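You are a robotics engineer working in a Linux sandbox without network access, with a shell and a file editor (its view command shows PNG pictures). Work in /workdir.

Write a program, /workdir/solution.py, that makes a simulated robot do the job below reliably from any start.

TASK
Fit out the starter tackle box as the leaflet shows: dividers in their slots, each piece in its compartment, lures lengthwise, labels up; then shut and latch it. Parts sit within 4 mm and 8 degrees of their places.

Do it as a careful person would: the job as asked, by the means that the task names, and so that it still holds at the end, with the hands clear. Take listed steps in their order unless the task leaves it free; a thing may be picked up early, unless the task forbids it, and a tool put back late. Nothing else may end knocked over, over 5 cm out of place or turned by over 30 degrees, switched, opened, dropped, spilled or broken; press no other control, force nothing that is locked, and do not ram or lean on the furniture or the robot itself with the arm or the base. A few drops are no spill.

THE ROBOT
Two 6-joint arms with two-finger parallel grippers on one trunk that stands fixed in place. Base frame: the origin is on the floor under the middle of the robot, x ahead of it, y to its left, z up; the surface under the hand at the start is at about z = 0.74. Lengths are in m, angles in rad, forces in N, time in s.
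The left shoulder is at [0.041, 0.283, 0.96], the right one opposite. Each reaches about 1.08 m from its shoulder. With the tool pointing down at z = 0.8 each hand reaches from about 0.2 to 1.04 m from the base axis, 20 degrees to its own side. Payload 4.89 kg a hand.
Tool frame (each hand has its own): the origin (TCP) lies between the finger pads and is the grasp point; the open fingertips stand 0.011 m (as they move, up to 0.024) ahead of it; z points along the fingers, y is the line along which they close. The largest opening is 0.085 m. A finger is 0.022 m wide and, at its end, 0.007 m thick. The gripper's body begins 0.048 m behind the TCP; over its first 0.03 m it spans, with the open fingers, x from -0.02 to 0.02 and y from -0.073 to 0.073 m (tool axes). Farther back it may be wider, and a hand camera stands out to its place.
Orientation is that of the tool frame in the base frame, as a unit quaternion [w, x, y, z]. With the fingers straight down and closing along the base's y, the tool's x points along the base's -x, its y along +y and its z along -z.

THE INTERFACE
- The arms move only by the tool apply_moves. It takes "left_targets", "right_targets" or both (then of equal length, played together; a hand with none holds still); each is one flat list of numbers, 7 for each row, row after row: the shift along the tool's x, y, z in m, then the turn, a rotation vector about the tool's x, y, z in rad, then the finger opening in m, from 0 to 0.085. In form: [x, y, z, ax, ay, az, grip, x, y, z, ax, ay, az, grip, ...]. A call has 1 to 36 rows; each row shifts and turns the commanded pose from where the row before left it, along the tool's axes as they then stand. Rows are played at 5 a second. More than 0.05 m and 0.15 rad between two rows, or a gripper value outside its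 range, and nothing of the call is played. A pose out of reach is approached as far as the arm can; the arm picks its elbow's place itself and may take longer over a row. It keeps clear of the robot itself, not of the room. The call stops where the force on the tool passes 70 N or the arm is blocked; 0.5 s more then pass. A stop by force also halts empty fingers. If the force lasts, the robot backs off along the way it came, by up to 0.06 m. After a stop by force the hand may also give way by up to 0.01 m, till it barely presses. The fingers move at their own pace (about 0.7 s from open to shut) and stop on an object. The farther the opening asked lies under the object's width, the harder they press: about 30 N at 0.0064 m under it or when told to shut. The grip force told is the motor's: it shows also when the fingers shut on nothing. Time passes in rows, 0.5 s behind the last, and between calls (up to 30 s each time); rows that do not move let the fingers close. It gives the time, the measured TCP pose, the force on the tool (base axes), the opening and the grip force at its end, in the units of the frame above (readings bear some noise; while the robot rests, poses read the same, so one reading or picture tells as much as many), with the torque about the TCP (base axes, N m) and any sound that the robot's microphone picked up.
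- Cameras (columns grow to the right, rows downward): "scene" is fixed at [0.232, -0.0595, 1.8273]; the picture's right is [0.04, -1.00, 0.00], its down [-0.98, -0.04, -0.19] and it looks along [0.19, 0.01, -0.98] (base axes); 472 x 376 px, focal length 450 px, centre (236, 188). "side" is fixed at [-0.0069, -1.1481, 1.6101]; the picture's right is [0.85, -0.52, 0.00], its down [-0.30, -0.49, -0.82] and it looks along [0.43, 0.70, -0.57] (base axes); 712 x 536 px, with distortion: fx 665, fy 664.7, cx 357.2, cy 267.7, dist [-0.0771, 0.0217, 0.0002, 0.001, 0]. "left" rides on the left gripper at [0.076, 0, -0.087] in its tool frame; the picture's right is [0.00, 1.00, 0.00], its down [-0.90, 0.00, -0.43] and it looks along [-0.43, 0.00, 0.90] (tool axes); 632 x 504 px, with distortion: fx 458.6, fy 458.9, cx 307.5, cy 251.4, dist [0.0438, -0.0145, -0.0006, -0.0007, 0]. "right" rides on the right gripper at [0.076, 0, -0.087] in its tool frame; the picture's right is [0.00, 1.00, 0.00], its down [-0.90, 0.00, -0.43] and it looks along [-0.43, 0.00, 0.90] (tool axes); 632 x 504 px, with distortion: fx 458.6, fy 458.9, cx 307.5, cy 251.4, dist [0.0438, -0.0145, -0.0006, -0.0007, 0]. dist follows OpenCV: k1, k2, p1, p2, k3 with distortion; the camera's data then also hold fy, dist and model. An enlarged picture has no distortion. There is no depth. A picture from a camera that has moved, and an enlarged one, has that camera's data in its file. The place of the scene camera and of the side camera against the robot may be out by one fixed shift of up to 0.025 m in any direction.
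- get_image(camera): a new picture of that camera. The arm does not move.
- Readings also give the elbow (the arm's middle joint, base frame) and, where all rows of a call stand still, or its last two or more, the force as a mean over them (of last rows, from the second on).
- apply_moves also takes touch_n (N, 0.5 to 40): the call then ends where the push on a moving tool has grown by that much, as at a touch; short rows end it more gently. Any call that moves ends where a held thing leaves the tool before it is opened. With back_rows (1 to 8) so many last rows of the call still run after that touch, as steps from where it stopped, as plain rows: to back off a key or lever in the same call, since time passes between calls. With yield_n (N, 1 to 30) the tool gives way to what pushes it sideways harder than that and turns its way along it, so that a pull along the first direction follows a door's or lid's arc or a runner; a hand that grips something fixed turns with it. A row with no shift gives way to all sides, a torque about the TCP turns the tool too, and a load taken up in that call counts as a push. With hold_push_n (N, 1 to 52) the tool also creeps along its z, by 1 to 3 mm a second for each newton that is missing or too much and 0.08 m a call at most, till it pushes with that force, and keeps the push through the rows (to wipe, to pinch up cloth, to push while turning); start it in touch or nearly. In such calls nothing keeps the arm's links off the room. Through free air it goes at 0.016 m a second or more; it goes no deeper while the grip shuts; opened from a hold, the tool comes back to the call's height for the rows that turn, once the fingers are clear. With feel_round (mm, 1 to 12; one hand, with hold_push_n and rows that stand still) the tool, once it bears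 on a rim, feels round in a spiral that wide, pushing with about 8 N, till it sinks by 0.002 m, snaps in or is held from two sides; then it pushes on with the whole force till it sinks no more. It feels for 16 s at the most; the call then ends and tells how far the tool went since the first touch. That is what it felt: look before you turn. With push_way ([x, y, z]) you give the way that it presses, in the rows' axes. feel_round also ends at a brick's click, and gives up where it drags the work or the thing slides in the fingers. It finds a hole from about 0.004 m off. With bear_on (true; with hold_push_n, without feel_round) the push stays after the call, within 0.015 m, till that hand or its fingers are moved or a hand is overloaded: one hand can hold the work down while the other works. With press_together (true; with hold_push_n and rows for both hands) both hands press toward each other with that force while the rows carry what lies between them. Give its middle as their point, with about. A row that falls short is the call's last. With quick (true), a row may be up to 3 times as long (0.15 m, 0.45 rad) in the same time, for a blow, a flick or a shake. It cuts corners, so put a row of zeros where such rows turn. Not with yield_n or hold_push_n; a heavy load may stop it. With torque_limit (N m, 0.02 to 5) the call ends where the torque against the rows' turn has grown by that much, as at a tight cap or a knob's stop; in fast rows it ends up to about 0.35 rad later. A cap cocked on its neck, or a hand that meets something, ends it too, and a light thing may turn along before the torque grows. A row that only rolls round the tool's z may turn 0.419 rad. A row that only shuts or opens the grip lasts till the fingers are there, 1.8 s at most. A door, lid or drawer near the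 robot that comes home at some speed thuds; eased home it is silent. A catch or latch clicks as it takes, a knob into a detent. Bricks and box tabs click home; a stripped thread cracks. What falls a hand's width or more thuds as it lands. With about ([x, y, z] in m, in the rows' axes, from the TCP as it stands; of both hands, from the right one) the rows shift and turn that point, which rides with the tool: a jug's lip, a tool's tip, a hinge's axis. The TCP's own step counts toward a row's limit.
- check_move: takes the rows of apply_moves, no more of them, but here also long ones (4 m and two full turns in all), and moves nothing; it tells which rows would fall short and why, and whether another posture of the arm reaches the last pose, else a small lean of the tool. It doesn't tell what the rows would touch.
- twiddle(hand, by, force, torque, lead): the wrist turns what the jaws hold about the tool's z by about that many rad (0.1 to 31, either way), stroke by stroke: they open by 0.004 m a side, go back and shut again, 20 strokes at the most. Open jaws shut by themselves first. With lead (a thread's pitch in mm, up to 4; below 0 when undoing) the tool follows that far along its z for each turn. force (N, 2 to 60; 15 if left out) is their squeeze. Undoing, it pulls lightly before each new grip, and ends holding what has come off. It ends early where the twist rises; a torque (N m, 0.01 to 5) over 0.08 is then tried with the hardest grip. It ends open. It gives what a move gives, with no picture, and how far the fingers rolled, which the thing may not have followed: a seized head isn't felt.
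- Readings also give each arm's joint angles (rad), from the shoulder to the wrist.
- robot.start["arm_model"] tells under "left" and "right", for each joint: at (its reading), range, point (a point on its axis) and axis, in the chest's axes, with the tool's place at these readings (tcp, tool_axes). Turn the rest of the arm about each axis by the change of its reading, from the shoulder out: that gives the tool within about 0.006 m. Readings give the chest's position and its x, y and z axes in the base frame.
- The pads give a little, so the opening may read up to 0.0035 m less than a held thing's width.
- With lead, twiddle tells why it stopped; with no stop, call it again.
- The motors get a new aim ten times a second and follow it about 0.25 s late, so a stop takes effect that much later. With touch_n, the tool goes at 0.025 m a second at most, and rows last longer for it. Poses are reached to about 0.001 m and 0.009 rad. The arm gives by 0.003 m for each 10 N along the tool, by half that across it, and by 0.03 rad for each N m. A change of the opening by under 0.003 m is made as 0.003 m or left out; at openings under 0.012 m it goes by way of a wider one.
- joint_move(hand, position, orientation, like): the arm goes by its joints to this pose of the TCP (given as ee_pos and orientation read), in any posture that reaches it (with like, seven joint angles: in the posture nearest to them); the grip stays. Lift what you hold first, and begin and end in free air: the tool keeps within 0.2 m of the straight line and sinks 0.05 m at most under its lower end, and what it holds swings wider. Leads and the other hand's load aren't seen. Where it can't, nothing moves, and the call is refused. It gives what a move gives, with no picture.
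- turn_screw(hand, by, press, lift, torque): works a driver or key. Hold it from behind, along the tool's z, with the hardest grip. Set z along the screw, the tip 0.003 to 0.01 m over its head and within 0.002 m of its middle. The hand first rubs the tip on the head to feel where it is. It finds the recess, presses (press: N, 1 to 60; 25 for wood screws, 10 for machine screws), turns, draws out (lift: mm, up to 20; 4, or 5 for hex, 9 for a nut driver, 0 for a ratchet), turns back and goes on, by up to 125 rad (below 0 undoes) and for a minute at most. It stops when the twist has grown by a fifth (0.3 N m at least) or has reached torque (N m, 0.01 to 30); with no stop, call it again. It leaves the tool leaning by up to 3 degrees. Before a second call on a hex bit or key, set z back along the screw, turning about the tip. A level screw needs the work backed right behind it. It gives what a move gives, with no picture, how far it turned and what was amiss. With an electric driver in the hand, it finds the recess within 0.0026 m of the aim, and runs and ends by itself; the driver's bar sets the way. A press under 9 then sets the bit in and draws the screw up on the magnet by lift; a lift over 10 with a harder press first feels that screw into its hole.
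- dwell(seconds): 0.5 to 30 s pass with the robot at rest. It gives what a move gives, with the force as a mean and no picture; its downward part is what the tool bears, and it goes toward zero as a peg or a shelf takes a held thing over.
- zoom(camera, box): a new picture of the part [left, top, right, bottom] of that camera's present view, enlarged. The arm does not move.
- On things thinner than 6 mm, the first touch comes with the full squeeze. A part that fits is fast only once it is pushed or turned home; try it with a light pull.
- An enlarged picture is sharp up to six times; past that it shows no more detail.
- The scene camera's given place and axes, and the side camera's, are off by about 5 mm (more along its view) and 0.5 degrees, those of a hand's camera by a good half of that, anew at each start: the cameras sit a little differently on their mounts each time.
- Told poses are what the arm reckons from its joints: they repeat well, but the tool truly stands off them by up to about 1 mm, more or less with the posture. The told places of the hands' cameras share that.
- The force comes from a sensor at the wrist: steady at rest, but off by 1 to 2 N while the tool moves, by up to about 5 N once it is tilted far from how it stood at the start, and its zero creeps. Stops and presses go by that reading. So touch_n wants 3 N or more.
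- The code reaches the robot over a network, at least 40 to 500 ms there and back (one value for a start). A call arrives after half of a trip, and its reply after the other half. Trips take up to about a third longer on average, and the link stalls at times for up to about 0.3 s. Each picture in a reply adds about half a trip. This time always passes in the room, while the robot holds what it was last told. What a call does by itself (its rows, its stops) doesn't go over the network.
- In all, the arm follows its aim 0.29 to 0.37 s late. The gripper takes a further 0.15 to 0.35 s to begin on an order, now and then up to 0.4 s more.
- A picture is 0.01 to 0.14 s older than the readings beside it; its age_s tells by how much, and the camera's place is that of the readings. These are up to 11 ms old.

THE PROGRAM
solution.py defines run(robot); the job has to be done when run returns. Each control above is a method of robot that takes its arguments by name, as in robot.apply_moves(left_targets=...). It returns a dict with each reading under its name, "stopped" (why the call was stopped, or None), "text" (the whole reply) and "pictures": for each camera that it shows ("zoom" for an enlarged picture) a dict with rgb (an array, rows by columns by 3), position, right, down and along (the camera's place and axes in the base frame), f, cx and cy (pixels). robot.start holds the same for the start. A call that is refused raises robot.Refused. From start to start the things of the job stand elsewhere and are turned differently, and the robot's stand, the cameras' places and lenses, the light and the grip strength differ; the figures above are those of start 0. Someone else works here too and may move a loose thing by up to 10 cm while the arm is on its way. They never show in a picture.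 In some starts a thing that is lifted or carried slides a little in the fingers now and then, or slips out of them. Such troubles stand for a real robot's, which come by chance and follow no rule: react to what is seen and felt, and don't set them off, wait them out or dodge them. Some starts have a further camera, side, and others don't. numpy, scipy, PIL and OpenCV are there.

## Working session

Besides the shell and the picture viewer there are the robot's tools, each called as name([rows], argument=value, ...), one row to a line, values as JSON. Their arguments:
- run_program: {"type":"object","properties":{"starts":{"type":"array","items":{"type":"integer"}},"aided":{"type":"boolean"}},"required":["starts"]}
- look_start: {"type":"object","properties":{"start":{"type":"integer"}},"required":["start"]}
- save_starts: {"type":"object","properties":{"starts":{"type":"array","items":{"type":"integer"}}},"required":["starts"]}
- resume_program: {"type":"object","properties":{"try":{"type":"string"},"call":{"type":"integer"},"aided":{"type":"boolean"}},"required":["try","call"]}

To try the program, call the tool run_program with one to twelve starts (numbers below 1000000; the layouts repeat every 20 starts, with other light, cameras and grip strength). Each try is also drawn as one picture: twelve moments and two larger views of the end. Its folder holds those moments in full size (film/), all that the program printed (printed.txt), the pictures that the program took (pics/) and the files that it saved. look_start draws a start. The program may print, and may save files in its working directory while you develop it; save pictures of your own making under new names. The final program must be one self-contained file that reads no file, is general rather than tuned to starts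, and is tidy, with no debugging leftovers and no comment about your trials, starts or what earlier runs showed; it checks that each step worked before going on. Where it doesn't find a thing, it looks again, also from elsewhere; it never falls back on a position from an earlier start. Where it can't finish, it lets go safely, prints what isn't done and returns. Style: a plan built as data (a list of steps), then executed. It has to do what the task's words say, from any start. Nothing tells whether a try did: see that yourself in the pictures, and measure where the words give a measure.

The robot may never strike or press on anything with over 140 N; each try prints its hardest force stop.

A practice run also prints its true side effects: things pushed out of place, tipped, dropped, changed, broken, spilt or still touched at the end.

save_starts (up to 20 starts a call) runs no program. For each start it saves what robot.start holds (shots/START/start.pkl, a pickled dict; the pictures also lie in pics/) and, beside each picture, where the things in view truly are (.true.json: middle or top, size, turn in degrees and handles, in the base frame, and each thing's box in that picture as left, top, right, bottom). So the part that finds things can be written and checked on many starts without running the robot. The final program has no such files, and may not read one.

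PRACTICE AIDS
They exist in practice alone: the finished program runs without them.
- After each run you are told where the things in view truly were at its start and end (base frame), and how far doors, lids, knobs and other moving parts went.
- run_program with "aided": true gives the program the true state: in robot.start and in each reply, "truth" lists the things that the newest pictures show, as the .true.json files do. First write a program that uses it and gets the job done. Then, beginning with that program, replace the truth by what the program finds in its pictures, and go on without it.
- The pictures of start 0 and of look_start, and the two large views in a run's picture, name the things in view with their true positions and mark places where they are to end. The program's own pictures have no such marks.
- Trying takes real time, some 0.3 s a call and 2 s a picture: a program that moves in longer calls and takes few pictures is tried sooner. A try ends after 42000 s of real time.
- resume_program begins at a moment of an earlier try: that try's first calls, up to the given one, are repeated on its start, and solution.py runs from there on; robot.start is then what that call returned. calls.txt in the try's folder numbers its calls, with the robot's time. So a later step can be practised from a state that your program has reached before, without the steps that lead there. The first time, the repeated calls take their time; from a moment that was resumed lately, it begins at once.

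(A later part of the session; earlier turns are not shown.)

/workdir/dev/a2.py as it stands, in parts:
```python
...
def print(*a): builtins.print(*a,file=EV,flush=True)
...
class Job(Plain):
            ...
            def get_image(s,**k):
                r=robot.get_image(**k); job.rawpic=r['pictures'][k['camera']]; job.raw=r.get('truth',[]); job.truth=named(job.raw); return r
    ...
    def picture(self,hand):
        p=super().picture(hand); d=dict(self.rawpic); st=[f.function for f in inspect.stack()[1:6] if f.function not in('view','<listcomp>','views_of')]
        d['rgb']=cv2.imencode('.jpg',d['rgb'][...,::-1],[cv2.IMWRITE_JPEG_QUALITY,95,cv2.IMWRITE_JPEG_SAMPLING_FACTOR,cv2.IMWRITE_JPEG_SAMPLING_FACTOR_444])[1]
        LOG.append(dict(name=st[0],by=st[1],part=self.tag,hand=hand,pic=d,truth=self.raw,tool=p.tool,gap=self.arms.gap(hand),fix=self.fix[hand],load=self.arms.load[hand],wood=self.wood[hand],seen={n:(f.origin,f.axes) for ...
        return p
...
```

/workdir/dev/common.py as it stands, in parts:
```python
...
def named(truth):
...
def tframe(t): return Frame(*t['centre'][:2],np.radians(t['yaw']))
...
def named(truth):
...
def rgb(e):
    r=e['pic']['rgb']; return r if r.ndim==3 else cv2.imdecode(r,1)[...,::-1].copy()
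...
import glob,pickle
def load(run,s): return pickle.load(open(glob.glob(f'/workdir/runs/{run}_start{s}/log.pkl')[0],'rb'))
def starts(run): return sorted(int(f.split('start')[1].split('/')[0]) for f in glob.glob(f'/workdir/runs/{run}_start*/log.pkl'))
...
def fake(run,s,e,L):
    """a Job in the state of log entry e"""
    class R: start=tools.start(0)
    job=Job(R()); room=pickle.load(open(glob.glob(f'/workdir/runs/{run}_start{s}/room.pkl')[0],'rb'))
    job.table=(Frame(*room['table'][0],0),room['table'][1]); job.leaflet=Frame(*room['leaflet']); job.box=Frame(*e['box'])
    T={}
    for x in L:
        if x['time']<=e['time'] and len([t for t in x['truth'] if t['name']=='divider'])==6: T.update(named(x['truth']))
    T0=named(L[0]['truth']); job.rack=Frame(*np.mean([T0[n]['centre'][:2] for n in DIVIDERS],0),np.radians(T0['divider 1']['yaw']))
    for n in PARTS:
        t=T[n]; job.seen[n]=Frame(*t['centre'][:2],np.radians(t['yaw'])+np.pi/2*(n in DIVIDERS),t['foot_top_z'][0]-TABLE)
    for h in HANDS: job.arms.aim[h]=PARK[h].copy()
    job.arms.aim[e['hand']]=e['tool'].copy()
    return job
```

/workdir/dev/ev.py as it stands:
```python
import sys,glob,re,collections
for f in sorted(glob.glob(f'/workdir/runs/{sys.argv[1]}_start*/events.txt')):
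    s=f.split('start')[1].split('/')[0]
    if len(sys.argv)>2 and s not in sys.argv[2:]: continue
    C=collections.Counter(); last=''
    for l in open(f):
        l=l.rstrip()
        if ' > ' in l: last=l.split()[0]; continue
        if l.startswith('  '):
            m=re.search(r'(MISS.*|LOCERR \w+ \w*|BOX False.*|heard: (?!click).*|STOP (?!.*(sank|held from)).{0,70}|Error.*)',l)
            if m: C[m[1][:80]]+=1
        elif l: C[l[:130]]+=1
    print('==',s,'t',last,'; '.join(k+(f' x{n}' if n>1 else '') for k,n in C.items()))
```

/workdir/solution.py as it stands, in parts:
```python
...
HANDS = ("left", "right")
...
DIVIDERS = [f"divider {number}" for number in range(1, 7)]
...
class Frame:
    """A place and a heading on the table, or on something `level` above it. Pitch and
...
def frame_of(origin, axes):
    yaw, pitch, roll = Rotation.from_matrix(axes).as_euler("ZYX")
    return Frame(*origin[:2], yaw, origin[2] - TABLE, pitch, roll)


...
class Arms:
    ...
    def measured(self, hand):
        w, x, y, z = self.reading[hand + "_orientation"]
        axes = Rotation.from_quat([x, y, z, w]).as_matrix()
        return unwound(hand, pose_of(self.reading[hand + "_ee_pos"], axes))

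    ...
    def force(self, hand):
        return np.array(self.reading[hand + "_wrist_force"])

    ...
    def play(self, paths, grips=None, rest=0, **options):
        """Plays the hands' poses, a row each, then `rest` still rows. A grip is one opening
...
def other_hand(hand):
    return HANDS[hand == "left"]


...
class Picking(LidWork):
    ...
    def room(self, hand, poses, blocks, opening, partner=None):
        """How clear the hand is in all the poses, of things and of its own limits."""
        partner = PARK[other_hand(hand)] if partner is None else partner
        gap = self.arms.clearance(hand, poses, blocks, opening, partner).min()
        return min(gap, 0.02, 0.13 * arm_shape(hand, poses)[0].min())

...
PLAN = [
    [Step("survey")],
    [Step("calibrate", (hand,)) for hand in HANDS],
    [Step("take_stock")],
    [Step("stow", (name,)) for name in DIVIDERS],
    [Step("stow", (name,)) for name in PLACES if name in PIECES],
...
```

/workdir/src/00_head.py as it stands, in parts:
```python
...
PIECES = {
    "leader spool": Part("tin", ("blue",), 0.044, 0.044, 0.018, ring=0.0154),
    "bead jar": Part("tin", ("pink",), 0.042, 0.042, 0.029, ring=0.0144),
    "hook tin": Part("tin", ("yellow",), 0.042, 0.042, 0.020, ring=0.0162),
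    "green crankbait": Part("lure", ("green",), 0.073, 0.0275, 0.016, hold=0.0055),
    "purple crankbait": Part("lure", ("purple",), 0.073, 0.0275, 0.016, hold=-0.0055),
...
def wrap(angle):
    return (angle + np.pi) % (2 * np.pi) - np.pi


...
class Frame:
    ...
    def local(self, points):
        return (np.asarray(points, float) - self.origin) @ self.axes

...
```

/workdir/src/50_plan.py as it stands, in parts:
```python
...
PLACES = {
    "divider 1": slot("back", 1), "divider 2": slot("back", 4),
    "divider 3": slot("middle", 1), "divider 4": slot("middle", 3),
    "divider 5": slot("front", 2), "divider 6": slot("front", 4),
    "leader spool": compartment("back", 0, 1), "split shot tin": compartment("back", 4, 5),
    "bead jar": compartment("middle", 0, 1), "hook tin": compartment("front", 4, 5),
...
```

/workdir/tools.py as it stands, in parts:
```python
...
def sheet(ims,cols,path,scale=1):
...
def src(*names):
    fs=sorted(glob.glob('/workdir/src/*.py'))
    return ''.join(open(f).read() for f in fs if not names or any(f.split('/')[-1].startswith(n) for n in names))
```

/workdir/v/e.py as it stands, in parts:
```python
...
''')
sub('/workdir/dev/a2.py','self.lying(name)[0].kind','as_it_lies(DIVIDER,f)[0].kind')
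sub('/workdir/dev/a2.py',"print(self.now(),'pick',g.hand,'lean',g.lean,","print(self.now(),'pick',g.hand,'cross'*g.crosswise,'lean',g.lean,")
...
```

run_program(starts=[200,201,202,203,204,205,206,207,208,209], aided=true)

```text
start 200: the program ran to its end; ended at 977 s after 575 calls; force stops 0; side effects: none; picture: runs/024_start200/film.png
truly, at the start (base frame, m): starter tackle box middle [0.495, -0.094, 0.76], turned -110.0 degrees; divider middle [0.53, 0.255, 0.762], turned -90.0 degrees; divider middle [0.53, 0.221, 0.762], turned -90.0 degrees; divider middle [0.53, 0.187, 0.762], turned -90.0 degrees; divider middle [0.53, 0.153, 0.762], turned -90.0 degrees; divider middle [0.53, 0.119, 0.762], turned -90.0 degrees; divider middle [0.53, 0.085, 0.762], turned -90.0 degrees; leader spool middle [0.417, 0.203, 0.749], turned 67.0 degrees; popper middle [0.588, -0.505, 0.749], turned 14.0 degrees; split shot tin middle [0.385, 0.097, 0.75], turned -139.0 degrees; bead jar middle [0.615, 0.186, 0.754], turned -73.0 degrees; bobber middle [0.614, -0.281, 0.756], turned -121.0 degrees; crankbait middle [0.452, -0.296, 0.748], turned 112.0 degrees; crankbait middle [0.313, -0.195, 0.748], turned -27.0 degrees; cannonball sinker middle [0.465, -0.431, 0.753], turned -106.0 degrees; hook tin middle [0.305, 0.007, 0.75], turned -106.0 degrees
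truly, at the end (base frame, m): starter tackle box middle [0.497, -0.096, 0.76], turned -113.0 degrees; divider middle [0.575, -0.069, 0.761], turned -113.0 degrees; divider middle [0.531, -0.171, 0.761], turned -113.0 degrees; divider middle [0.519, -0.045, 0.761], turned -113.0 degrees; divider middle [0.49, -0.112, 0.761], turned -113.0 degrees; divider middle [0.449, -0.055, 0.761], turned -113.0 degrees; divider middle [0.42, -0.123, 0.761], turned -113.0 degrees; leader spool middle [0.585, -0.045, 0.753], turned 36.0 degrees; popper middle [0.553, -0.12, 0.753], turned -114.0 degrees; split shot tin middle [0.522, -0.194, 0.754], turned -168.0 degrees; bead jar middle [0.531, -0.02, 0.758], turned -69.0 degrees; bobber middle [0.506, -0.079, 0.76], turned -174.0 degrees; crankbait middle [0.469, -0.154, 0.752], turned -114.0 degrees; crankbait middle [0.468, -0.015, 0.752], turned -113.0 degrees; cannonball sinker middle [0.423, -0.087, 0.757], turned -153.0 degrees; hook tin middle [0.409, -0.148, 0.754], turned -95.0 degrees

start 201: the program ran to its end; ended at 1258 s after 568 calls; force stops 0; side effects: none; picture: runs/024_start201/film.png
truly, at the start (base frame, m): starter tackle box middle [0.661, -0.011, 0.76], turned 4.0 degrees; divider middle [0.554, 0.315, 0.762], turned -58.0 degrees; divider middle [0.572, 0.286, 0.762], turned -58.0 degrees; divider middle [0.59, 0.257, 0.762], turned -58.0 degrees; divider middle [0.608, 0.228, 0.762], turned -58.0 degrees; divider middle [0.626, 0.2, 0.762], turned -58.0 degrees; divider middle [0.644, 0.171, 0.762], turned -58.0 degrees; leader spool middle [0.5, 0.012, 0.749], turned 80.0 degrees; popper middle [0.391, -0.331, 0.749], turned 132.0 degrees; split shot tin middle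 [0.377, 0.074, 0.75], turned -130.0 degrees; bead jar middle [0.322, 0.194, 0.754], turned 3.0 degrees; bobber middle [0.624, -0.285, 0.756], turned 32.0 degrees; crankbait middle [0.394, -0.024, 0.748], turned 174.0 degrees; crankbait middle [0.492, -0.069, 0.748], turned -112.0 degrees; cannonball sinker middle [0.528, -0.388, 0.753], turned 5.0 degrees; hook tin middle [0.427, 0.2, 0.75], turned 143.0 degrees
truly, at the end (base frame, m): starter tackle box middle [0.664, -0.015, 0.76], turned 3.0 degrees; divider middle [0.605, 0.042, 0.761], turned 3.0 degrees; divider middle [0.716, 0.049, 0.761], turned 3.0 degrees; divider middle [0.609, -0.019, 0.761], turned -177.0 degrees; divider middle [0.682, -0.014, 0.761], turned -176.0 degrees; divider middle [0.649, -0.078, 0.761], turned 4.0 degrees; divider middle [0.723, -0.073, 0.761], turned -177.0 degrees; leader spool middle [0.579, 0.041, 0.753], turned 114.0 degrees; popper middle [0.659, 0.046, 0.753], turned 2.0 degrees; split shot tin middle [0.742, 0.05, 0.754], turned -35.0 degrees; bead jar middle [0.583, -0.019, 0.758], turned 9.0 degrees; bobber middle [0.646, -0.017, 0.76], turned -53.0 degrees; crankbait middle [0.728, -0.009, 0.752], turned 4.0 degrees; crankbait middle [0.605, -0.085, 0.752], turned 2.0 degrees; cannonball sinker middle [0.693, -0.086, 0.757], turned -126.0 degrees; hook tin middle [0.75, -0.071, 0.754], turned 122.0 degrees

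start 202: the program ran to its end; ended at 1940 s after 929 calls; force stops 0; side effects: none; picture: runs/024_start202/film.png
truly, at the start (base frame, m): starter tackle box middle [0.63, -0.043, 0.76], turned 149.0 degrees; divider middle [0.607, 0.323, 0.762], turned -67.0 degrees; divider middle [0.62, 0.292, 0.762], turned -67.0 degrees; divider middle [0.633, 0.26, 0.762], turned -67.0 degrees; divider middle [0.646, 0.229, 0.762], turned -67.0 degrees; divider middle [0.659, 0.198, 0.762], turned -67.0 degrees; divider middle [0.673, 0.166, 0.762], turned -67.0 degrees; leader spool middle [0.505, 0.289, 0.749], turned 148.0 degrees; popper middle [0.424, -0.368, 0.749], turned 89.0 degrees; split shot tin middle [0.476, 0.15, 0.75], turned 20.0 degrees; bead jar middle [0.439, -0.015, 0.754], turned 52.0 degrees; bobber middle [0.623, -0.246, 0.756], turned -64.0 degrees; crankbait middle [0.792, -0.301, 0.748], turned 79.0 degrees; crankbait middle [0.622, -0.455, 0.748], turned -119.0 degrees; cannonball sinker middle [0.502, -0.281, 0.753], turned -169.0 degrees; hook tin middle [0.858, 0.213, 0.75], turned 55.0 degrees
truly, at the end (base frame, m): starter tackle box middle [0.632, -0.043, 0.76], turned 148.0 degrees; divider middle [0.647, -0.124, 0.761], turned -32.0 degrees; divider middle [0.553, -0.066, 0.761], turned -32.0 degrees; divider middle [0.679, -0.072, 0.761], turned -32.0 degrees; divider middle [0.617, -0.033, 0.761], turned -32.0 degrees; divider middle [0.68, -0.001, 0.761], turned -32.0 degrees; divider middle [0.617, 0.038, 0.761], turned -32.0 degrees; leader spool middle [0.671, -0.141, 0.753], turned -157.0 degrees; popper middle [0.603, -0.096, 0.753], turned 147.0 degrees; split shot tin middle [0.53, -0.052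, 0.754], turned 75.0 degrees; bead jar middle [0.702, -0.085, 0.758], turned 55.0 degrees; bobber middle [0.647, -0.054, 0.76], turned -8.0 degrees; crankbait middle [0.578, -0.008, 0.752], turned 148.0 degrees; crankbait middle [0.718, -0.024, 0.752], turned 147.0 degrees; cannonball sinker middle [0.648, 0.018, 0.757], turned -111.0 degrees; hook tin middle [0.603, 0.053, 0.765], turned 60.0 degrees

start 203: the program ran to its end; ended at 661 s after 346 calls; force stops 0; side effects: none; picture: runs/024_start203/film.png
truly, at the start (base frame, m): starter tackle box middle [0.584, -0.101, 0.76], turned -139.0 degrees; divider middle [0.697, 0.253, 0.762], turned -89.0 degrees; divider middle [0.698, 0.219, 0.762], turned -89.0 degrees; divider middle [0.699, 0.185, 0.762], turned -89.0 degrees; divider middle [0.699, 0.151, 0.762], turned -89.0 degrees; divider middle [0.7, 0.117, 0.762], turned -89.0 degrees; divider middle [0.701, 0.083, 0.762], turned -89.0 degrees; leader spool middle [0.795, 0.178, 0.749], turned 86.0 degrees; popper middle [0.566, -0.284, 0.749], turned 173.0 degrees; split shot tin middle [0.694, 0.315, 0.75], turned 168.0 degrees; bead jar middle [0.53, 0.283, 0.754], turned -19.0 degrees; bobber middle [0.799, -0.016, 0.756], turned -32.0 degrees; crankbait middle [0.701, -0.535, 0.748], turned -73.0 degrees; crankbait middle [0.498, -0.391, 0.748], turned 54.0 degrees; cannonball sinker middle [0.431, -0.37, 0.753], turned -168.0 degrees; hook tin middle [0.511, 0.143, 0.75], turned -140.0 degrees
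truly, at the end (base frame, m): starter tackle box middle [0.587, -0.107, 0.76], turned -137.0 degrees; divider middle [0.669, -0.115, 0.761], turned -137.0 degrees; divider middle [0.588, -0.189, 0.761], turned -137.0 degrees; divider middle [0.627, -0.07, 0.761], turned -137.0 degrees; divider middle [0.574, -0.12, 0.761], turned -137.0 degrees; divider middle [0.559, -0.05, 0.761], turned -137.0 degrees; divider middle [0.505, -0.1, 0.761], turned -138.0 degrees; leader spool middle [0.689, -0.097, 0.753], turned 36.0 degrees; popper middle [0.566, -0.284, 0.749], turned 173.0 degrees; split shot tin middle [0.569, -0.208, 0.754], turned -160.0 degrees; bead jar middle [0.648, -0.052, 0.758], turned -6.0 degrees; bobber middle [0.601, -0.096, 0.76], turned -82.0 degrees; crankbait middle [0.54, -0.151, 0.752], turned -137.0 degrees; crankbait middle [0.593, -0.019, 0.752], turned -138.0 degrees; cannonball sinker middle [0.531, -0.072, 0.757], turned 144.0 degrees; hook tin middle [0.485, -0.118, 0.754], turned -131.0 degrees

start 204: the program ran to its end; ended at 1018 s after 531 calls; force stops 0; side effects: none; picture: runs/024_start204/film.png
truly, at the start (base frame, m): starter tackle box middle [0.493, -0.057, 0.76], turned -179.0 degrees; divider middle [0.48, 0.3, 0.762], turned -101.0 degrees; divider middle [0.473, 0.266, 0.762], turned -101.0 degrees; divider middle [0.467, 0.233, 0.762], turned -101.0 degrees; divider middle [0.46, 0.2, 0.762], turned -101.0 degrees; divider middle [0.454, 0.166, 0.762], turned -101.0 degrees; divider middle [0.447, 0.133, 0.762], turned -101.0 degrees; leader spool middle [0.381, 0.393, 0.749], turned -64.0 degrees; popper middle [0.549, -0.394, 0.749], turned -132.0 degrees; split shot tin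 middle [0.631, 0.412, 0.75], turned 7.0 degrees; bead jar middle [0.325, 0.234, 0.754], turned 35.0 degrees; bobber middle [0.332, -0.135, 0.756], turned 113.0 degrees; crankbait middle [0.354, -0.219, 0.748], turned -113.0 degrees; crankbait middle [0.303, 0.014, 0.748], turned -155.0 degrees; cannonball sinker middle [0.336, -0.339, 0.753], turned -179.0 degrees; hook tin middle [0.326, 0.146, 0.75], turned 17.0 degrees
truly, at the end (base frame, m): starter tackle box middle [0.493, -0.065, 0.76], turned -178.0 degrees; divider middle [0.55, -0.124, 0.761], turned -178.0 degrees; divider middle [0.44, -0.128, 0.761], turned 2.0 degrees; divider middle [0.548, -0.063, 0.761], turned -178.0 degrees; divider middle [0.475, -0.066, 0.761], turned -178.0 degrees; divider middle [0.509, -0.004, 0.761], turned -178.0 degrees; divider middle [0.436, -0.006, 0.761], turned -178.0 degrees; leader spool middle [0.577, -0.123, 0.753], turned 29.0 degrees; popper middle [0.498, -0.126, 0.753], turned -179.0 degrees; split shot tin middle [0.413, -0.13, 0.754], turned 103.0 degrees; bead jar middle [0.575, -0.061, 0.758], turned 34.0 degrees; bobber middle [0.512, -0.062, 0.76], turned -7.0 degrees; crankbait middle [0.428, -0.067, 0.752], turned -180.0 degrees; crankbait middle [0.554, -0.002, 0.752], turned -178.0 degrees; cannonball sinker middle [0.473, -0.004, 0.757], turned -177.0 degrees; hook tin middle [0.408, -0.006, 0.754], turned 16.0 degrees

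start 205: the program ran to its end; ended at 1152 s after 603 calls; force stops 0; side effects: none; picture: runs/024_start205/film.png
truly, at the start (base frame, m): starter tackle box middle [0.642, -0.098, 0.76], turned -12.0 degrees; divider middle [0.737, 0.278, 0.762], turned -103.0 degrees; divider middle [0.73, 0.245, 0.762], turned -103.0 degrees; divider middle [0.723, 0.212, 0.762], turned -103.0 degrees; divider middle [0.715, 0.179, 0.762], turned -103.0 degrees; divider middle [0.708, 0.146, 0.762], turned -103.0 degrees; divider middle [0.7, 0.113, 0.762], turned -103.0 degrees; leader spool middle [0.536, 0.136, 0.749], turned -53.0 degrees; popper middle [0.583, -0.492, 0.749], turned -174.0 degrees; split shot tin middle [0.44, -0.094, 0.75], turned -163.0 degrees; bead jar middle [0.583, 0.257, 0.754], turned -77.0 degrees; bobber middle [0.446, -0.206, 0.756], turned 24.0 degrees; crankbait middle [0.538, -0.307, 0.748], turned 56.0 degrees; crankbait middle [0.451, -0.308, 0.748], turned 76.0 degrees; cannonball sinker middle [0.809, -0.303, 0.753], turned 47.0 degrees; hook tin middle [0.429, 0.123, 0.75], turned -112.0 degrees
truly, at the end (base frame, m): starter tackle box middle [0.647, -0.096, 0.76], turned -11.0 degrees; divider middle [0.605, -0.026, 0.761], turned -11.0 degrees; divider middle [0.713, -0.047, 0.761], turned -11.0 degrees; divider middle [0.593, -0.085, 0.761], turned 169.0 degrees; divider middle [0.665, -0.1, 0.761], turned -11.0 degrees; divider middle [0.617, -0.152, 0.761], turned -11.0 degrees; divider middle [0.689, -0.166, 0.761], turned -11.0 degrees; leader spool middle [0.577, -0.02, 0.753], turned 15.0 degrees; popper middle [0.657, -0.034, 0.753], turned -14.0 degrees; split shot tin middle [0.739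, -0.052, 0.754], turned -90.0 degrees; bead jar middle [0.568, -0.079, 0.758], turned -90.0 degrees; bobber middle [0.63, -0.092, 0.76], turned 104.0 degrees; crankbait middle [0.71, -0.107, 0.752], turned -12.0 degrees; crankbait middle [0.572, -0.141, 0.752], turned -13.0 degrees; cannonball sinker middle [0.653, -0.16, 0.757], turned 114.0 degrees; hook tin middle [0.716, -0.172, 0.754], turned -114.0 degrees

start 206: the program ran to its end; ended at 930 s after 510 calls; force stops 1, the hardest at 70 N; side effects: none; picture: runs/024_start206/film.png
truly, at the start (base frame, m): starter tackle box middle [0.516, -0.012, 0.76], turned 17.0 degrees; divider middle [0.594, 0.352, 0.762], turned -94.0 degrees; divider middle [0.592, 0.318, 0.762], turned -94.0 degrees; divider middle [0.59, 0.284, 0.762], turned -94.0 degrees; divider middle [0.588, 0.25, 0.762], turned -94.0 degrees; divider middle [0.586, 0.216, 0.762], turned -94.0 degrees; divider middle [0.584, 0.182, 0.762], turned -94.0 degrees; leader spool middle [0.425, 0.318, 0.749], turned 143.0 degrees; popper middle [0.432, -0.244, 0.749], turned 97.0 degrees; split shot tin middle [0.326, 0.099, 0.75], turned 137.0 degrees; bead jar middle [0.448, 0.169, 0.754], turned -31.0 degrees; bobber middle [0.696, -0.138, 0.756], turned -173.0 degrees; crankbait middle [0.675, -0.291, 0.748], turned 41.0 degrees; crankbait middle [0.341, -0.003, 0.748], turned -106.0 degrees; cannonball sinker middle [0.324, -0.216, 0.753], turned -46.0 degrees; hook tin middle [0.74, 0.112, 0.75], turned 159.0 degrees
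truly, at the end (base frame, m): starter tackle box middle [0.52, -0.01, 0.76], turned 18.0 degrees; divider middle [0.449, 0.031, 0.761], turned 18.0 degrees; divider middle [0.554, 0.065, 0.761], turned 18.0 degrees; divider middle [0.468, -0.027, 0.761], turned -162.0 degrees; divider middle [0.538, -0.004, 0.761], turned -162.0 degrees; divider middle [0.522, -0.074, 0.761], turned -162.0 degrees; divider middle [0.591, -0.051, 0.761], turned -162.0 degrees; leader spool middle [0.422, 0.022, 0.753], turned 74.0 degrees; popper middle [0.499, 0.047, 0.753], turned 18.0 degrees; split shot tin middle [0.58, 0.074, 0.754], turned -113.0 degrees; bead jar middle [0.441, -0.036, 0.758], turned -45.0 degrees; bobber middle [0.503, -0.015, 0.76], turned 83.0 degrees; crankbait middle [0.581, 0.009, 0.752], turned 18.0 degrees; crankbait middle [0.479, -0.087, 0.752], turned 17.0 degrees; cannonball sinker middle [0.556, -0.061, 0.757], turned -117.0 degrees; hook tin middle [0.618, -0.043, 0.754], turned 147.0 degrees

start 207: the program ran to its end; ended at 879 s after 480 calls; force stops 0; side effects: none; picture: runs/024_start207/film.png
truly, at the start (base frame, m): starter tackle box middle [0.582, -0.009, 0.76], turned -49.0 degrees; divider middle [0.796, 0.288, 0.762], turned -86.0 degrees; divider middle [0.799, 0.254, 0.762], turned -86.0 degrees; divider middle [0.802, 0.22, 0.762], turned -86.0 degrees; divider middle [0.804, 0.186, 0.762], turned -86.0 degrees; divider middle [0.807, 0.152, 0.762], turned -86.0 degrees; divider middle [0.809, 0.118, 0.762], turned -86.0 degrees; leader spool middle [0.461, 0.283, 0.749], turned -138.0 degrees; popper middle [0.521, -0.383, 0.749], turned 36.0 degrees; split shot tin middle [0.691, 0.317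, 0.75], turned -82.0 degrees; bead jar middle [0.607, 0.274, 0.754], turned 137.0 degrees; bobber middle [0.577, -0.301, 0.756], turned -27.0 degrees; crankbait middle [0.79, -0.18, 0.748], turned 3.0 degrees; crankbait middle [0.615, -0.204, 0.748], turned -17.0 degrees; cannonball sinker middle [0.49, -0.191, 0.753], turned 29.0 degrees; hook tin middle [0.521, 0.436, 0.75], turned -152.0 degrees
truly, at the end (base frame, m): starter tackle box middle [0.572, -0.027, 0.76], turned -47.0 degrees; divider middle [0.579, 0.055, 0.761], turned -47.0 degrees; divider middle [0.655, -0.026, 0.761], turned -47.0 degrees; divider middle [0.535, 0.014, 0.761], turned -47.0 degrees; divider middle [0.585, -0.04, 0.761], turned -47.0 degrees; divider middle [0.515, -0.055, 0.761], turned -47.0 degrees; divider middle [0.565, -0.109, 0.761], turned -47.0 degrees; leader spool middle [0.56, 0.075, 0.753], turned -90.0 degrees; popper middle [0.616, 0.017, 0.753], turned -49.0 degrees; split shot tin middle [0.673, -0.045, 0.754], turned -33.0 degrees; bead jar middle [0.515, 0.034, 0.758], turned 149.0 degrees; bobber middle [0.56, -0.014, 0.76], turned 15.0 degrees; crankbait middle [0.618, -0.075, 0.752], turned -48.0 degrees; crankbait middle [0.483, -0.02, 0.752], turned -48.0 degrees; cannonball sinker middle [0.54, -0.081, 0.757], turned 72.0 degrees; hook tin middle [0.584, -0.129, 0.754], turned -135.0 degrees

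start 208: the program ran to its end; ended at 872 s after 527 calls; force stops 0; side effects: none; picture: runs/024_start208/film.png
truly, at the start (base frame, m): starter tackle box middle [0.436, 0.058, 0.76], turned -106.0 degrees; divider middle [0.571, 0.398, 0.762], turned -90.0 degrees; divider middle [0.571, 0.364, 0.762], turned -90.0 degrees; divider middle [0.571, 0.33, 0.762], turned -90.0 degrees; divider middle [0.571, 0.296, 0.762], turned -90.0 degrees; divider middle [0.571, 0.262, 0.762], turned -90.0 degrees; divider middle [0.571, 0.228, 0.762], turned -90.0 degrees; leader spool middle [0.417, 0.328, 0.749], turned 39.0 degrees; popper middle [0.517, -0.164, 0.749], turned 17.0 degrees; split shot tin middle [0.738, 0.303, 0.75], turned 121.0 degrees; bead jar middle [0.679, 0.431, 0.754], turned -138.0 degrees; bobber middle [0.338, -0.154, 0.756], turned 75.0 degrees; crankbait middle [0.726, -0.023, 0.748], turned -175.0 degrees; crankbait middle [0.432, -0.325, 0.748], turned 137.0 degrees; cannonball sinker middle [0.602, -0.34, 0.753], turned -78.0 degrees; hook tin middle [0.565, 0.508, 0.75], turned -136.0 degrees
truly, at the end (base frame, m): starter tackle box middle [0.434, 0.056, 0.76], turned -107.0 degrees; divider middle [0.509, 0.091, 0.761], turned -107.0 degrees; divider middle [0.477, -0.014, 0.761], turned -106.0 degrees; divider middle [0.45, 0.109, 0.761], turned -107.0 degrees; divider middle [0.429, 0.039, 0.761], turned -107.0 degrees; divider middle [0.381, 0.091, 0.761], turned -107.0 degrees; divider middle [0.361, 0.021, 0.761], turned -107.0 degrees; leader spool middle [0.517, 0.114, 0.753], turned 18.0 degrees; popper middle [0.493, 0.039, 0.753], turned -106.0 degrees; split shot tin middle [0.469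, -0.041, 0.754], turned 105.0 degrees; bead jar middle [0.457, 0.134, 0.758], turned -137.0 degrees; bobber middle [0.437, 0.075, 0.76], turned 57.0 degrees; crankbait middle [0.412, -0.007, 0.752], turned -108.0 degrees; crankbait middle [0.394, 0.142, 0.752], turned -87.0 degrees; cannonball sinker middle [0.372, 0.057, 0.757], turned -93.0 degrees; hook tin middle [0.352, -0.007, 0.754], turned -124.0 degrees

start 209: the program ran to its end; ended at 1036 s after 527 calls; force stops 0; side effects: none; picture: runs/024_start209/film.png
truly, at the start (base frame, m): starter tackle box middle [0.553, -0.103, 0.76], turned 63.0 degrees; divider middle [0.67, 0.251, 0.762], turned -68.0 degrees; divider middle [0.683, 0.22, 0.762], turned -68.0 degrees; divider middle [0.696, 0.188, 0.762], turned -68.0 degrees; divider middle [0.708, 0.157, 0.762], turned -68.0 degrees; divider middle [0.721, 0.125, 0.762], turned -68.0 degrees; divider middle [0.734, 0.094, 0.762], turned -68.0 degrees; leader spool middle [0.464, 0.223, 0.749], turned 125.0 degrees; popper middle [0.405, -0.389, 0.749], turned -81.0 degrees; split shot tin middle [0.544, 0.174, 0.75], turned 144.0 degrees; bead jar middle [0.494, 0.089, 0.754], turned -70.0 degrees; bobber middle [0.431, -0.282, 0.756], turned 37.0 degrees; crankbait middle [0.481, -0.4, 0.748], turned 86.0 degrees; crankbait middle [0.431, -0.483, 0.748], turned 168.0 degrees; cannonball sinker middle [0.714, -0.46, 0.753], turned -6.0 degrees; hook tin middle [0.549, 0.287, 0.75], turned -43.0 degrees
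truly, at the end (base frame, m): starter tackle box middle [0.555, -0.09, 0.76], turned 58.0 degrees; divider middle [0.474, -0.104, 0.761], turned -122.0 degrees; divider middle [0.533, -0.011, 0.761], turned -122.0 degrees; divider middle [0.526, -0.137, 0.761], turned -122.0 degrees; divider middle [0.565, -0.075, 0.761], turned 58.0 degrees; divider middle [0.597, -0.137, 0.761], turned -122.0 degrees; divider middle [0.636, -0.075, 0.761], turned -122.0 degrees; leader spool middle [0.459, -0.128, 0.753], turned 107.0 degrees; popper middle [0.502, -0.06, 0.753], turned 58.0 degrees; split shot tin middle [0.547, 0.011, 0.754], turned 115.0 degrees; bead jar middle [0.51, -0.159, 0.758], turned -67.0 degrees; bobber middle [0.562, -0.098, 0.759], turned -12.0 degrees; crankbait middle [0.592, -0.037, 0.752], turned 59.0 degrees; crankbait middle [0.578, -0.18, 0.752], turned 54.0 degrees; cannonball sinker middle [0.617, -0.105, 0.757], turned -37.0 degrees; hook tin middle [0.647, -0.052, 0.754], turned -52.0 degrees
```

```bash
cd /workdir && python3 dev/ev.py 024 | cut -c1-900
```

```text
== 200 t 936 STOP stopped in row 4 (left hand): the held thing left the tool; the comman; stow divider 5: the divider 5 has not come along; BOX False 0.0 check_box x2; MISS purple crankbait 2 x6; stow purple crankbait: the purple crankbait does not sit in its place; LOCERR bobber ; heard: thud; The box is fitted out, shut and latched.
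== 201 t 1205 LOCERR popper  x2; BOX False 0.0 check_box; MISS green crankbait 1; stow green crankbait: the green crankbait is no longer where it was; MISS green crankbait 2 x2; STOP stopped in row 3 (left hand): the held thing left the tool; the comman; stow green crankbait: the left hand did not get there: stopped in row 3 (left hand): the held thing left the tool; the commanded p; stow green crankbait: the green crankbait has slipped out; LOCERR sinker  x3; heard: thud; The box is fitted out, shut and latched.
== 202 t 1293 STOP stopped in row 5 (left hand): the held thing left the tool; the comman; stow hook tin: the hook tin has slipped out; MISS hook tin 1 x44; MISS hook tin 2 x88; stow hook tin: the hook tin is nowhere to be seen x11; LOCERR popper ; BOX False 0.0 check_box; LOCERR green crankbait; Not done: stow hook tin, stow leader spool, stow split shot tin, stow bead jar, stow popper, stow green crankbait, stow purple cra
== 203 t 631 stow popper: no hand can take the popper x12; Not done: stow popper, stow leader spool, stow split shot tin, stow bead jar, stow hook tin, stow green crankbait, stow purple cra
== 204 t 978 STOP stopped in row 4 (left hand): the held thing left the tool; the comman; stow divider 2: the divider 2 has not come along; BOX False 0.0 check_box; LOCERR bobber  x2; LOCERR sinker ; The box is fitted out, shut and latched.
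== 205 t 1110 STOP stopped in row 4 (left hand): the held thing left the tool; the comman; stow divider 3: the divider 3 has not come along; stow divider 4: the divider 4 does not go into its place x2; stow split shot tin: the split shot tin does not sit in its place; LOCERR popper  x2; STOP stopped in row 13 (right hand): the held thing left the tool; the comm; stow popper: the right hand did not get there: stopped in row 13 (right hand): the held thing left the tool; the commanded pose is; stow popper: the popper has slipped out; MISS popper 2 x2; stow popper: no hand can take the popper x4; STOP stopped in row 4 (right hand): the held thing left the tool; the comma; stow sinker: the sinker has not come along; BOX False 0.0 check_box; heard: thud; The box is fitted out, shut and latched.
== 206 t 894 STOP stopped in row 1 (left hand): the force on the tool passed its limit a; BOX False 0.0 check_box; LOCERR bobber ; heard: thud; The box is fitted out, shut and latched.
== 207 t 842 LOCERR popper  x2; BOX False 0.0 check_box; LOCERR sinker ; heard: thud; The box is fitted out, shut and latched.
== 208 t 825 MISS split shot tin 1 x2; stow split shot tin: the split shot tin is no longer where it was; MISS split shot tin 2 x2; BOX False 0.0 check_box x2; LOCERR green crankbait x4; STOP stopped in row 4 (right hand): the held thing left the tool; the comma; stow purple crankbait: the purple crankbait has not come along; The box is fitted out, shut and latched.
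== 209 t 980 stow divider 1: the divider 1 does not stand in its slot; BOX False 0.0 check_box x2; MISS bead jar 1 x2; stow bead jar: the bead jar is no longer where it was; MISS bead jar 2 x2; stow hook tin: the hook tin does not sit in its place; LOCERR popper ; heard: thud; The box is fitted out, shut and latched.
```

```bash
cd /workdir && grep -n -A22 "> stow purple" runs/024_start208/events.txt | cut -c1-170 | head -60; echo ======; grep -B6 -A6 "passed its limit" runs/024_start206/events.txt | cut -c1-170; echo =====; for s in 200 201 205 206 207 209; do grep -B2 thud runs/024_start$s/events.txt | cut -c1-80 | tr '\n' '|'; echo; done
```

```text
68:628 > stow purple crankbait
69-  628 pick right  lean 0 
70-  639 STOP stopped in row 4 (right hand): the held thing left the tool; the commanded pose is now the measured one
71-stow purple crankbait: the purple crankbait has not come along
72-  650 pick right  lean 0 
73-  RESULT purple crankbait [-1.7  0. ] yaw -1 tilt 0 boxerr [-1.3  0.4]
74-690 > stow bobber
75-  690 pick right  lean 0 
76-  RESULT bobber [-1.1 -1.7] yaw 164 tilt 0 boxerr [-1.6 -0. ]
77-719 > stow sinker
78-  719 pick right  lean 0 
79-  RESULT sinker [-0.2 -1.5] yaw 12 tilt 0 boxerr [-1.5 -0. ]
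80-751 > stow leader spool
81-  RESULT leader spool [ 2.5 -0.8] yaw 125 tilt 0 boxerr [-1.   0.1]
82-753 > stow split shot tin
83-  RESULT split shot tin [ 0.2 -0.1] yaw -148 tilt 0 boxerr [-1.7 -0.3]
84-755 > stow bead jar
85-  RESULT bead jar [ 0.4 -1.1] yaw -30 tilt 0 boxerr [-1.   0.1]
86-757 > stow hook tin
87-  RESULT hook tin [1.  2.9] yaw -15 tilt 0 boxerr [-1.7 -0.3]
88-760 > stow popper
89-  RESULT popper [-0.7 -0.6] yaw 0 tilt 0 boxerr [-1.4 -0.4]
90-765 > stow green crankbait
--
93:775 > stow purple crankbait
94-  RESULT purple crankbait [-1.7  0. ] yaw -1 tilt 0 boxerr [-1.4  0.5]
95-781 > stow bobber
96-  RESULT bobber [-1.1 -1.7] yaw 164 tilt 0 boxerr [-1.5  0.3]
97-787 > stow sinker
98-  RESULT sinker [-0.2 -1.5] yaw 12 tilt 0 boxerr [-1.2 -0.1]
99-793 > shut lid
100-825 > latch
101-  858 heard: click
102-The box is fitted out, shut and latched.
======
102 > stow divider 2
  102 pick left  lean 0 
  140 touch -0.2 
140 > stow divider 3
  140 pick left  lean 0 
  195 touch -0.2 
  196 STOP stopped in row 1 (left hand): the force on the tool passed its limit at 70 N (the readings are from after the 
196 > stow divider 4
  196 pick left  lean 0 60
  204 BOX True 3.2 look_at_box
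  259 touch -0.4 
260 > stow divider 5
  260 pick left  lean 0 45
=====
  RESULT sinker [-1.5 -1.4] yaw -50 tilt 0 boxerr [0.5 1.2]|903 > shut lid|  931 heard: thud|
  RESULT sinker [ 0.3 -1.9] yaw -118 tilt 0 boxerr [-0.2  0.5]|1168 > shut lid|  1199 heard: thud|
  RESULT sinker [ 0.  -1.7] yaw 125 tilt 0 boxerr [-0.   0.5]|1084 > shut lid|  1105 heard: thud|
  RESULT sinker [-1.   0.7] yaw -136 tilt 0 boxerr [-0.3  0.2]|863 > shut lid|  889 heard: thud|
  RESULT sinker [-1.3  0. ] yaw 119 tilt 0 boxerr [1.9 0.2]|812 > shut lid|  837 heard: thud|
  RESULT sinker [1.9 0.5] yaw -95 tilt 0 boxerr [0.9 0.3]|952 > shut lid|  975 heard: thud|
```

```bash
cd /workdir && python3 - <<'EOF'
exec(open('/workdir/dev/common.py').read())
L=load('024',208); ims=[]
for e in L:
    if e['time']>770:
        T=named(e['truth']); t=T.get('purple crankbait'); print(round(e['time']),e['name'],e['by'],e['hand'],t and (t['centre'],t['yaw'],t['tilt'],t['foot_top_z']),T['box']['yaw'])
        if e['time']>790: ims.append(rgb(e))
tools.sheet(ims[-6:],3,'v/a.png',.8)
EOF
tail -32 runs/024_start208/calls.txt | cut -c1-150
```

```text
775 examine_piece examine right ([0.395, 0.138, 0.752], -108.0, 0, [0.744, 0.76]) -107.0
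778 examine_piece examine right ([0.395, 0.138, 0.752], -108.0, 0, [0.744, 0.76]) -107.0
781 examine_piece examine right ([0.395, 0.138, 0.752], -108.0, 0, [0.744, 0.76]) -107.0
783 examine_piece examine right ([0.395, 0.138, 0.752], -108.0, 0, [0.744, 0.76]) -107.0
787 examine_piece examine right ([0.395, 0.138, 0.752], -108.0, 0, [0.744, 0.76]) -107.0
789 examine_piece examine right ([0.395, 0.138, 0.752], -108.0, 0, [0.744, 0.76]) -107.0
793 examine_piece examine right ([0.395, 0.138, 0.752], -108.0, 0, [0.744, 0.76]) -107.0
801 look_at_box take_lid left ([0.395, 0.138, 0.752], -108.0, 0, [0.744, 0.76]) -107.0
812 hold_lid shut_lid left ([0.392, 0.138, 0.752], -108.0, 0, [0.744, 0.76]) -106.0
825 look_at_box shut_lid left ([0.394, 0.138, 0.752], -108.0, 0, [0.744, 0.76]) -107.0
826 look_at_box latch left ([0.394, 0.138, 0.752], -108.0, 0, [0.744, 0.76]) -107.0
869 look_at_box latch left ([0.394, 0.142, 0.752], -87.0, 180, [0.744, 0.76]) -107.0
496 807.6 s apply_moves
497 812.5 s apply_moves
498 812.5 s get_image
499 815.9 s apply_moves
500 820.0 s apply_moves
501 821.5 s apply_moves
502 825.0 s apply_moves
503 825.0 s get_image
504 826.5 s apply_moves
505 826.6 s get_image
506 829.7 s apply_moves
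507 833.9 s apply_moves
508 837.2 s apply_moves
509 840.6 s apply_moves
510 843.7 s apply_moves
511 845.5 s apply_moves
512 849.2 s apply_moves
513 850.3 s apply_moves
514 851.9 s apply_moves
515 853.0 s apply_moves
516 854.1 s apply_moves
517 855.1 s apply_moves
518 856.2 s apply_moves
519 857.3 s apply_moves
520 858.4 s apply_moves
521 860.0 s apply_moves
522 861.1 s apply_moves
523 862.3 s apply_moves
524 865.6 s apply_moves
525 868.9 s apply_moves
526 869.0 s get_image
527 871.9 s apply_moves
```

View /workdir/v/a.png

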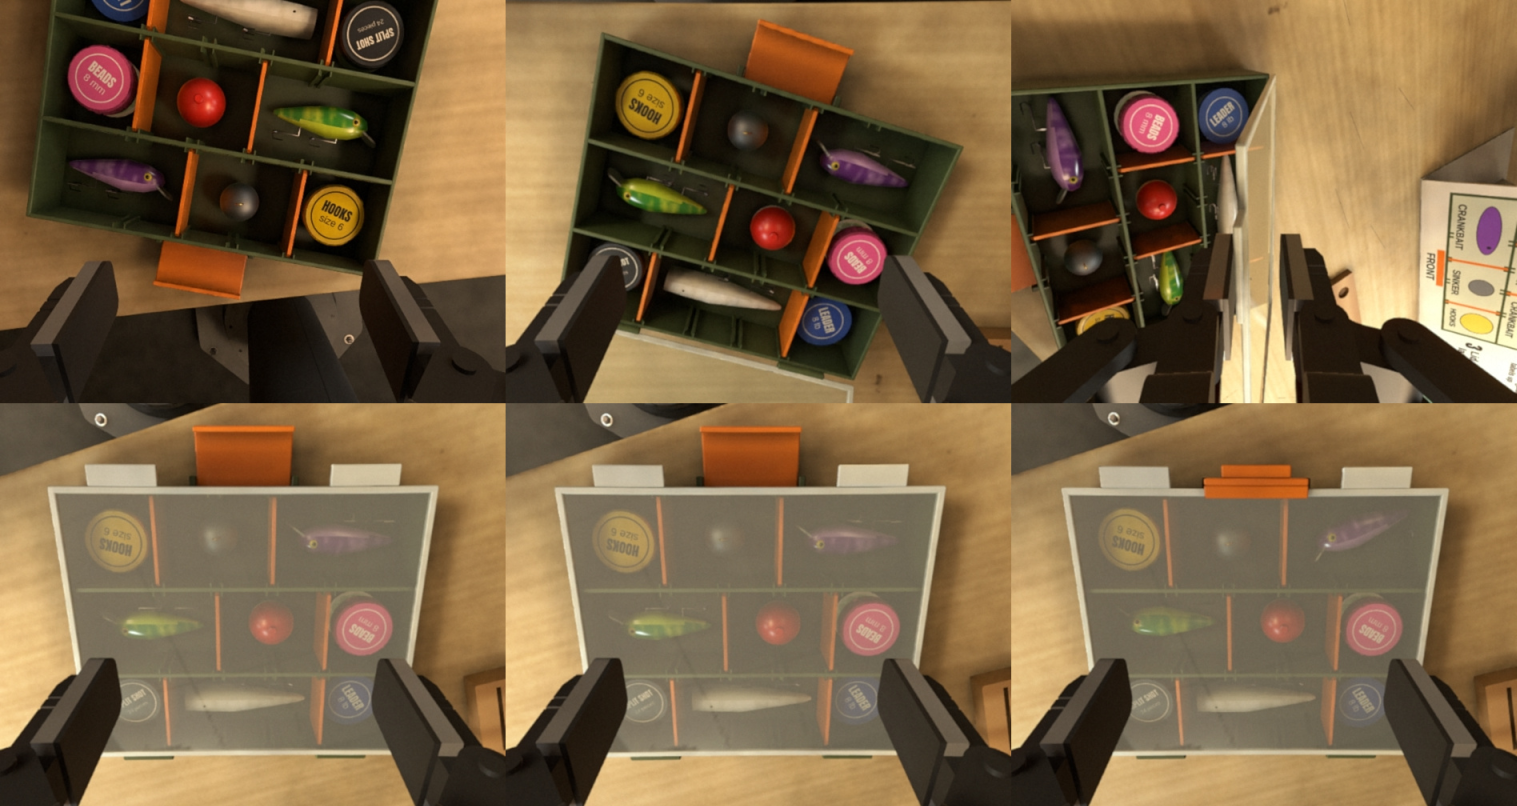

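```bash
cd /workdir && cat > dev/t_jolt.py <<'EOF'
exec(open('/workdir/dev/common.py').read())
for run in sys.argv[1:]:
  for s in starts(run):
    L=load(run,s); A=[e for e in L if e['part']=='shut_lid']; B=[e for e in L if e['part']=='latch']
    if not(A and len(B)>1): continue
    def rel(e):
        T=named(e['truth']); b=tframe(T['box']); return {n:np.r_[b.local(T[n]['centre'])[:2]*1e3,np.degrees(wrap(np.radians(T[n]['yaw'])-b.yaw)),T[n]['tilt']] for n in PIECES if n in T},b
    (a,ba),(b,bb),(c,bc)=rel(A[0]),rel(B[0]),rel(B[-1]); out=''
    for tag,p,q,b0,b1 in(('lid',a,b,ba,bb),('latch',b,c,bb,bc)):
        out+=' | %s box %s'%(tag,np.round(b0.local(b1.origin)[:2]*1e3))
        for n in PIECES:
            if n in p and n in q:
                d=q[n]-p[n]
                if np.hypot(*d[:2])>1.9 or (PIECES[n].kind=='lure' and abs(d[2])>2.5): out+=' %s%s'%(n[:6],np.round(d[:3 if PIECES[n].kind=='lure' else 2]))
    worst=max(c,key=lambda n:np.hypot(*(c[n][:2]-np.array(PLACES[n][:2])*1e3)))
    print(s,out,'| worst',worst[:6],'%.1f'%np.hypot(*(c[worst][:2]-np.array(PLACES[worst][:2])*1e3)))
EOF
python3 dev/t_jolt.py 020 022 024
```

```text
117  | lid box [0. 0.] | latch box [0. 4.] | worst popper 3.4
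200  | lid box [-0.  1.] | latch box [0. 0.] bead j[-1.  3.] green [-1. -4. -1.] purple[-1.  3.  0.] sinker[ 4. -9.] | worst sinker 10.9
201  | lid box [0. 0.] | latch box [-1.  1.] green [-0.  2.  1.] purple[ 1. -7.  0.] sinker[  7. -10.] | worst sinker 13.4
204  | lid box [0. 0.] | latch box [1. 3.] | worst popper 2.9
205  | lid box [0. 0.] | latch box [0. 0.] | worst popper 2.7
206  | lid box [-1.  0.] | latch box [1. 2.] | worst popper 2.4
207  | lid box [0. 0.] | latch box [ 0. -1.] | worst popper 2.5
208  | lid box [ 0. -1.] | latch box [1. 1.] leader[-1.  2.] green [-0. -3. -1.] purple[-4. -2. 21.] bobber[-0. -2.] sinker[-1.  2.] | worst purple 6.6
209  | lid box [0. 0.] | latch box [-1.  2.] hook t[-1.  2.] green [-0. -4.  0.] purple[ 0. -6. -4.] bobber[14. -9.] | worst bobber 18.3
```

```bash
cd /workdir && cat > dev/mkres.py <<'EOF'
"""mkres.py RUN START STEP-TEXT [extra.py]: writes solution.py that goes on from the step's beginning; prints the call number"""
exec(open('/workdir/dev/common.py').read())
run,s,text=sys.argv[1:4]; d=glob.glob(f'/workdir/runs/{run}_start{s}')[0]; nth=0
if '#' in text: text,nth=text.split('#'); nth=int(nth)
lines=[l for l in open(d+'/events.txt') if ' > ' in l]; k=[i for i,l in enumerate(lines) if l.strip().endswith('> '+text)][nth]; t0=float(lines[k].split()[0])
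calls=[(int(l.split()[0]),float(l.split()[1])) for l in open(d+'/calls.txt') if l[0].isdigit()]
call=[c for c,t in calls if t<=t0+.5][-1]; L=load(run,s); room=pickle.load(open(d+'/room.pkl','rb'))
before=[e for e in L if e['time']<=t0+.5]; e=next((x for x in L if x['time']>t0+.5),L[-1]); T0=named(L[0]['truth'])
seen={**e['seen']}
rack=e.get('rack') or (*np.mean([T0[n]['centre'][:2] for n in DIVIDERS],0),np.radians(T0['divider 1']['yaw']))
f=lambda a:np.round(a,6).tolist()
st=dict(fix={h:f([x for x in L if x['hand']==h][-1]['fix']) for h in HANDS},wood={h:f([x for x in L if x['hand']==h][-1]['wood']) for h in HANDS},table=[f(x) for x in room['table']],leaflet=f(room['leaflet']),box=f(e['box']),rack=f(rack),lid=float(e['lid']),seen={n:[f(x) for x in v] for n,v in seen.items()},first=text,nth=nth)
open('/workdir/solution.py','w').write(tools.src()+open('/workdir/dev/a2.py').read()+f'\nST={st!r}\n'+'''
_init=Job.__init__
def _resumed(self,robot):
    _init(self,robot); self.fix={h:np.array(v) for h,v in ST['fix'].items()}; self.wood={h:np.array(v) for h,v in ST['wood'].items()}
    self.table=(Frame(*ST['table'][0],0),np.array(ST['table'][1])); self.leaflet=Frame(*ST['leaflet']); self.box=Frame(*ST['box']); self.rack=Frame(*ST['rack']); self.lid=ST['lid']
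    self.seen={n:frame_of(np.array(o),np.array(a)) for n,(o,a) in ST['seen'].items()}
Job.__init__=_resumed
_k=[k for k,st in enumerate(PLAN) if ST['first'] in map(describe,st)][min(ST['nth'],1)]
PLAN[:]=[PLAN[_k][list(map(describe,PLAN[_k])).index(ST['first']):]]+PLAN[_k+1:]
'''+''.join(open(x).read() for x in sys.argv[4:]))
print(d.split('/')[-1],'call',call)
EOF
cat > dev/j1.py <<'EOF'
_pl=Job.press_latch
def _press(self,hand,track):
    a=self.arms; play=a.play; rob=self.robot
    def logged(*x,**k):
        r=play(*x,**k); rd=a.reading; T=named(rob.get_image(camera='scene')['truth']); b=tframe(T['box']); B=self.box
        print('%.1f'%rd['time'],'tcp',B.local(a.measured(hand)[:3])*1e3,'F',a.force(hand)@B.axes,'back',a.force(other_hand(hand))@B.axes,'box',B.local(T['box']['centre'])*1e3,T['box']['tilt'],*[b.local(T[n]['centre'])[:2]*1e3-np.array(PLACES[n][:2])*1e3 for n in('bobber','sinker') if n in T]); return r
    a.play=logged; _pl(self,hand,track); a.play=play
Job.press_latch=_press
EOF
sed -i "s/lid=self.lid,box=self.box and/lid=self.lid,rack=self.rack and (*self.rack.xy,self.rack.yaw),box=self.box and/" dev/a2.py
python3 dev/mkres.py 024 209 latch dev/j1.py
```

```text
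024_start209 call 503
```

resume_program(try="024_start209", call=503, aided=true)

```text
start 209: the program ran to its end; ended at 1039 s after 36 calls; force stops 0; side effects: none; picture: runs/025_start209/film.png
truly, at the start (base frame, m): starter tackle box middle [0.553, -0.103, 0.76], turned 63.0 degrees; divider middle [0.67, 0.251, 0.762], turned -68.0 degrees; divider middle [0.683, 0.22, 0.762], turned -68.0 degrees; divider middle [0.696, 0.188, 0.762], turned -68.0 degrees; divider middle [0.708, 0.157, 0.762], turned -68.0 degrees; divider middle [0.721, 0.125, 0.762], turned -68.0 degrees; divider middle [0.734, 0.094, 0.762], turned -68.0 degrees; leader spool middle [0.464, 0.223, 0.749], turned 125.0 degrees; popper middle [0.405, -0.389, 0.749], turned -81.0 degrees; split shot tin middle [0.544, 0.174, 0.75], turned 144.0 degrees; bead jar middle [0.494, 0.089, 0.754], turned -70.0 degrees; bobber middle [0.431, -0.282, 0.756], turned 37.0 degrees; crankbait middle [0.481, -0.4, 0.748], turned 86.0 degrees; crankbait middle [0.431, -0.483, 0.748], turned 168.0 degrees; cannonball sinker middle [0.714, -0.46, 0.753], turned -6.0 degrees; hook tin middle [0.549, 0.287, 0.75], turned -43.0 degrees
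truly, at the end (base frame, m): starter tackle box middle [0.556, -0.09, 0.76], turned 58.0 degrees; divider middle [0.475, -0.105, 0.761], turned -122.0 degrees; divider middle [0.533, -0.011, 0.761], turned -122.0 degrees; divider middle [0.527, -0.137, 0.761], turned -122.0 degrees; divider middle [0.566, -0.075, 0.761], turned 58.0 degrees; divider middle [0.598, -0.138, 0.761], turned -122.0 degrees; divider middle [0.637, -0.076, 0.761], turned -122.0 degrees; leader spool middle [0.463, -0.127, 0.753], turned 106.0 degrees; popper middle [0.503, -0.06, 0.753], turned 57.0 degrees; split shot tin middle [0.548, 0.01, 0.754], turned 115.0 degrees; bead jar middle [0.51, -0.158, 0.758], turned -67.0 degrees; bobber middle [0.545, -0.112, 0.759], turned 9.0 degrees; crankbait middle [0.593, -0.039, 0.752], turned 59.0 degrees; crankbait middle [0.581, -0.184, 0.752], turned 52.0 degrees; cannonball sinker middle [0.618, -0.106, 0.757], turned -37.0 degrees; hook tin middle [0.647, -0.053, 0.754], turned -49.0 degrees
```

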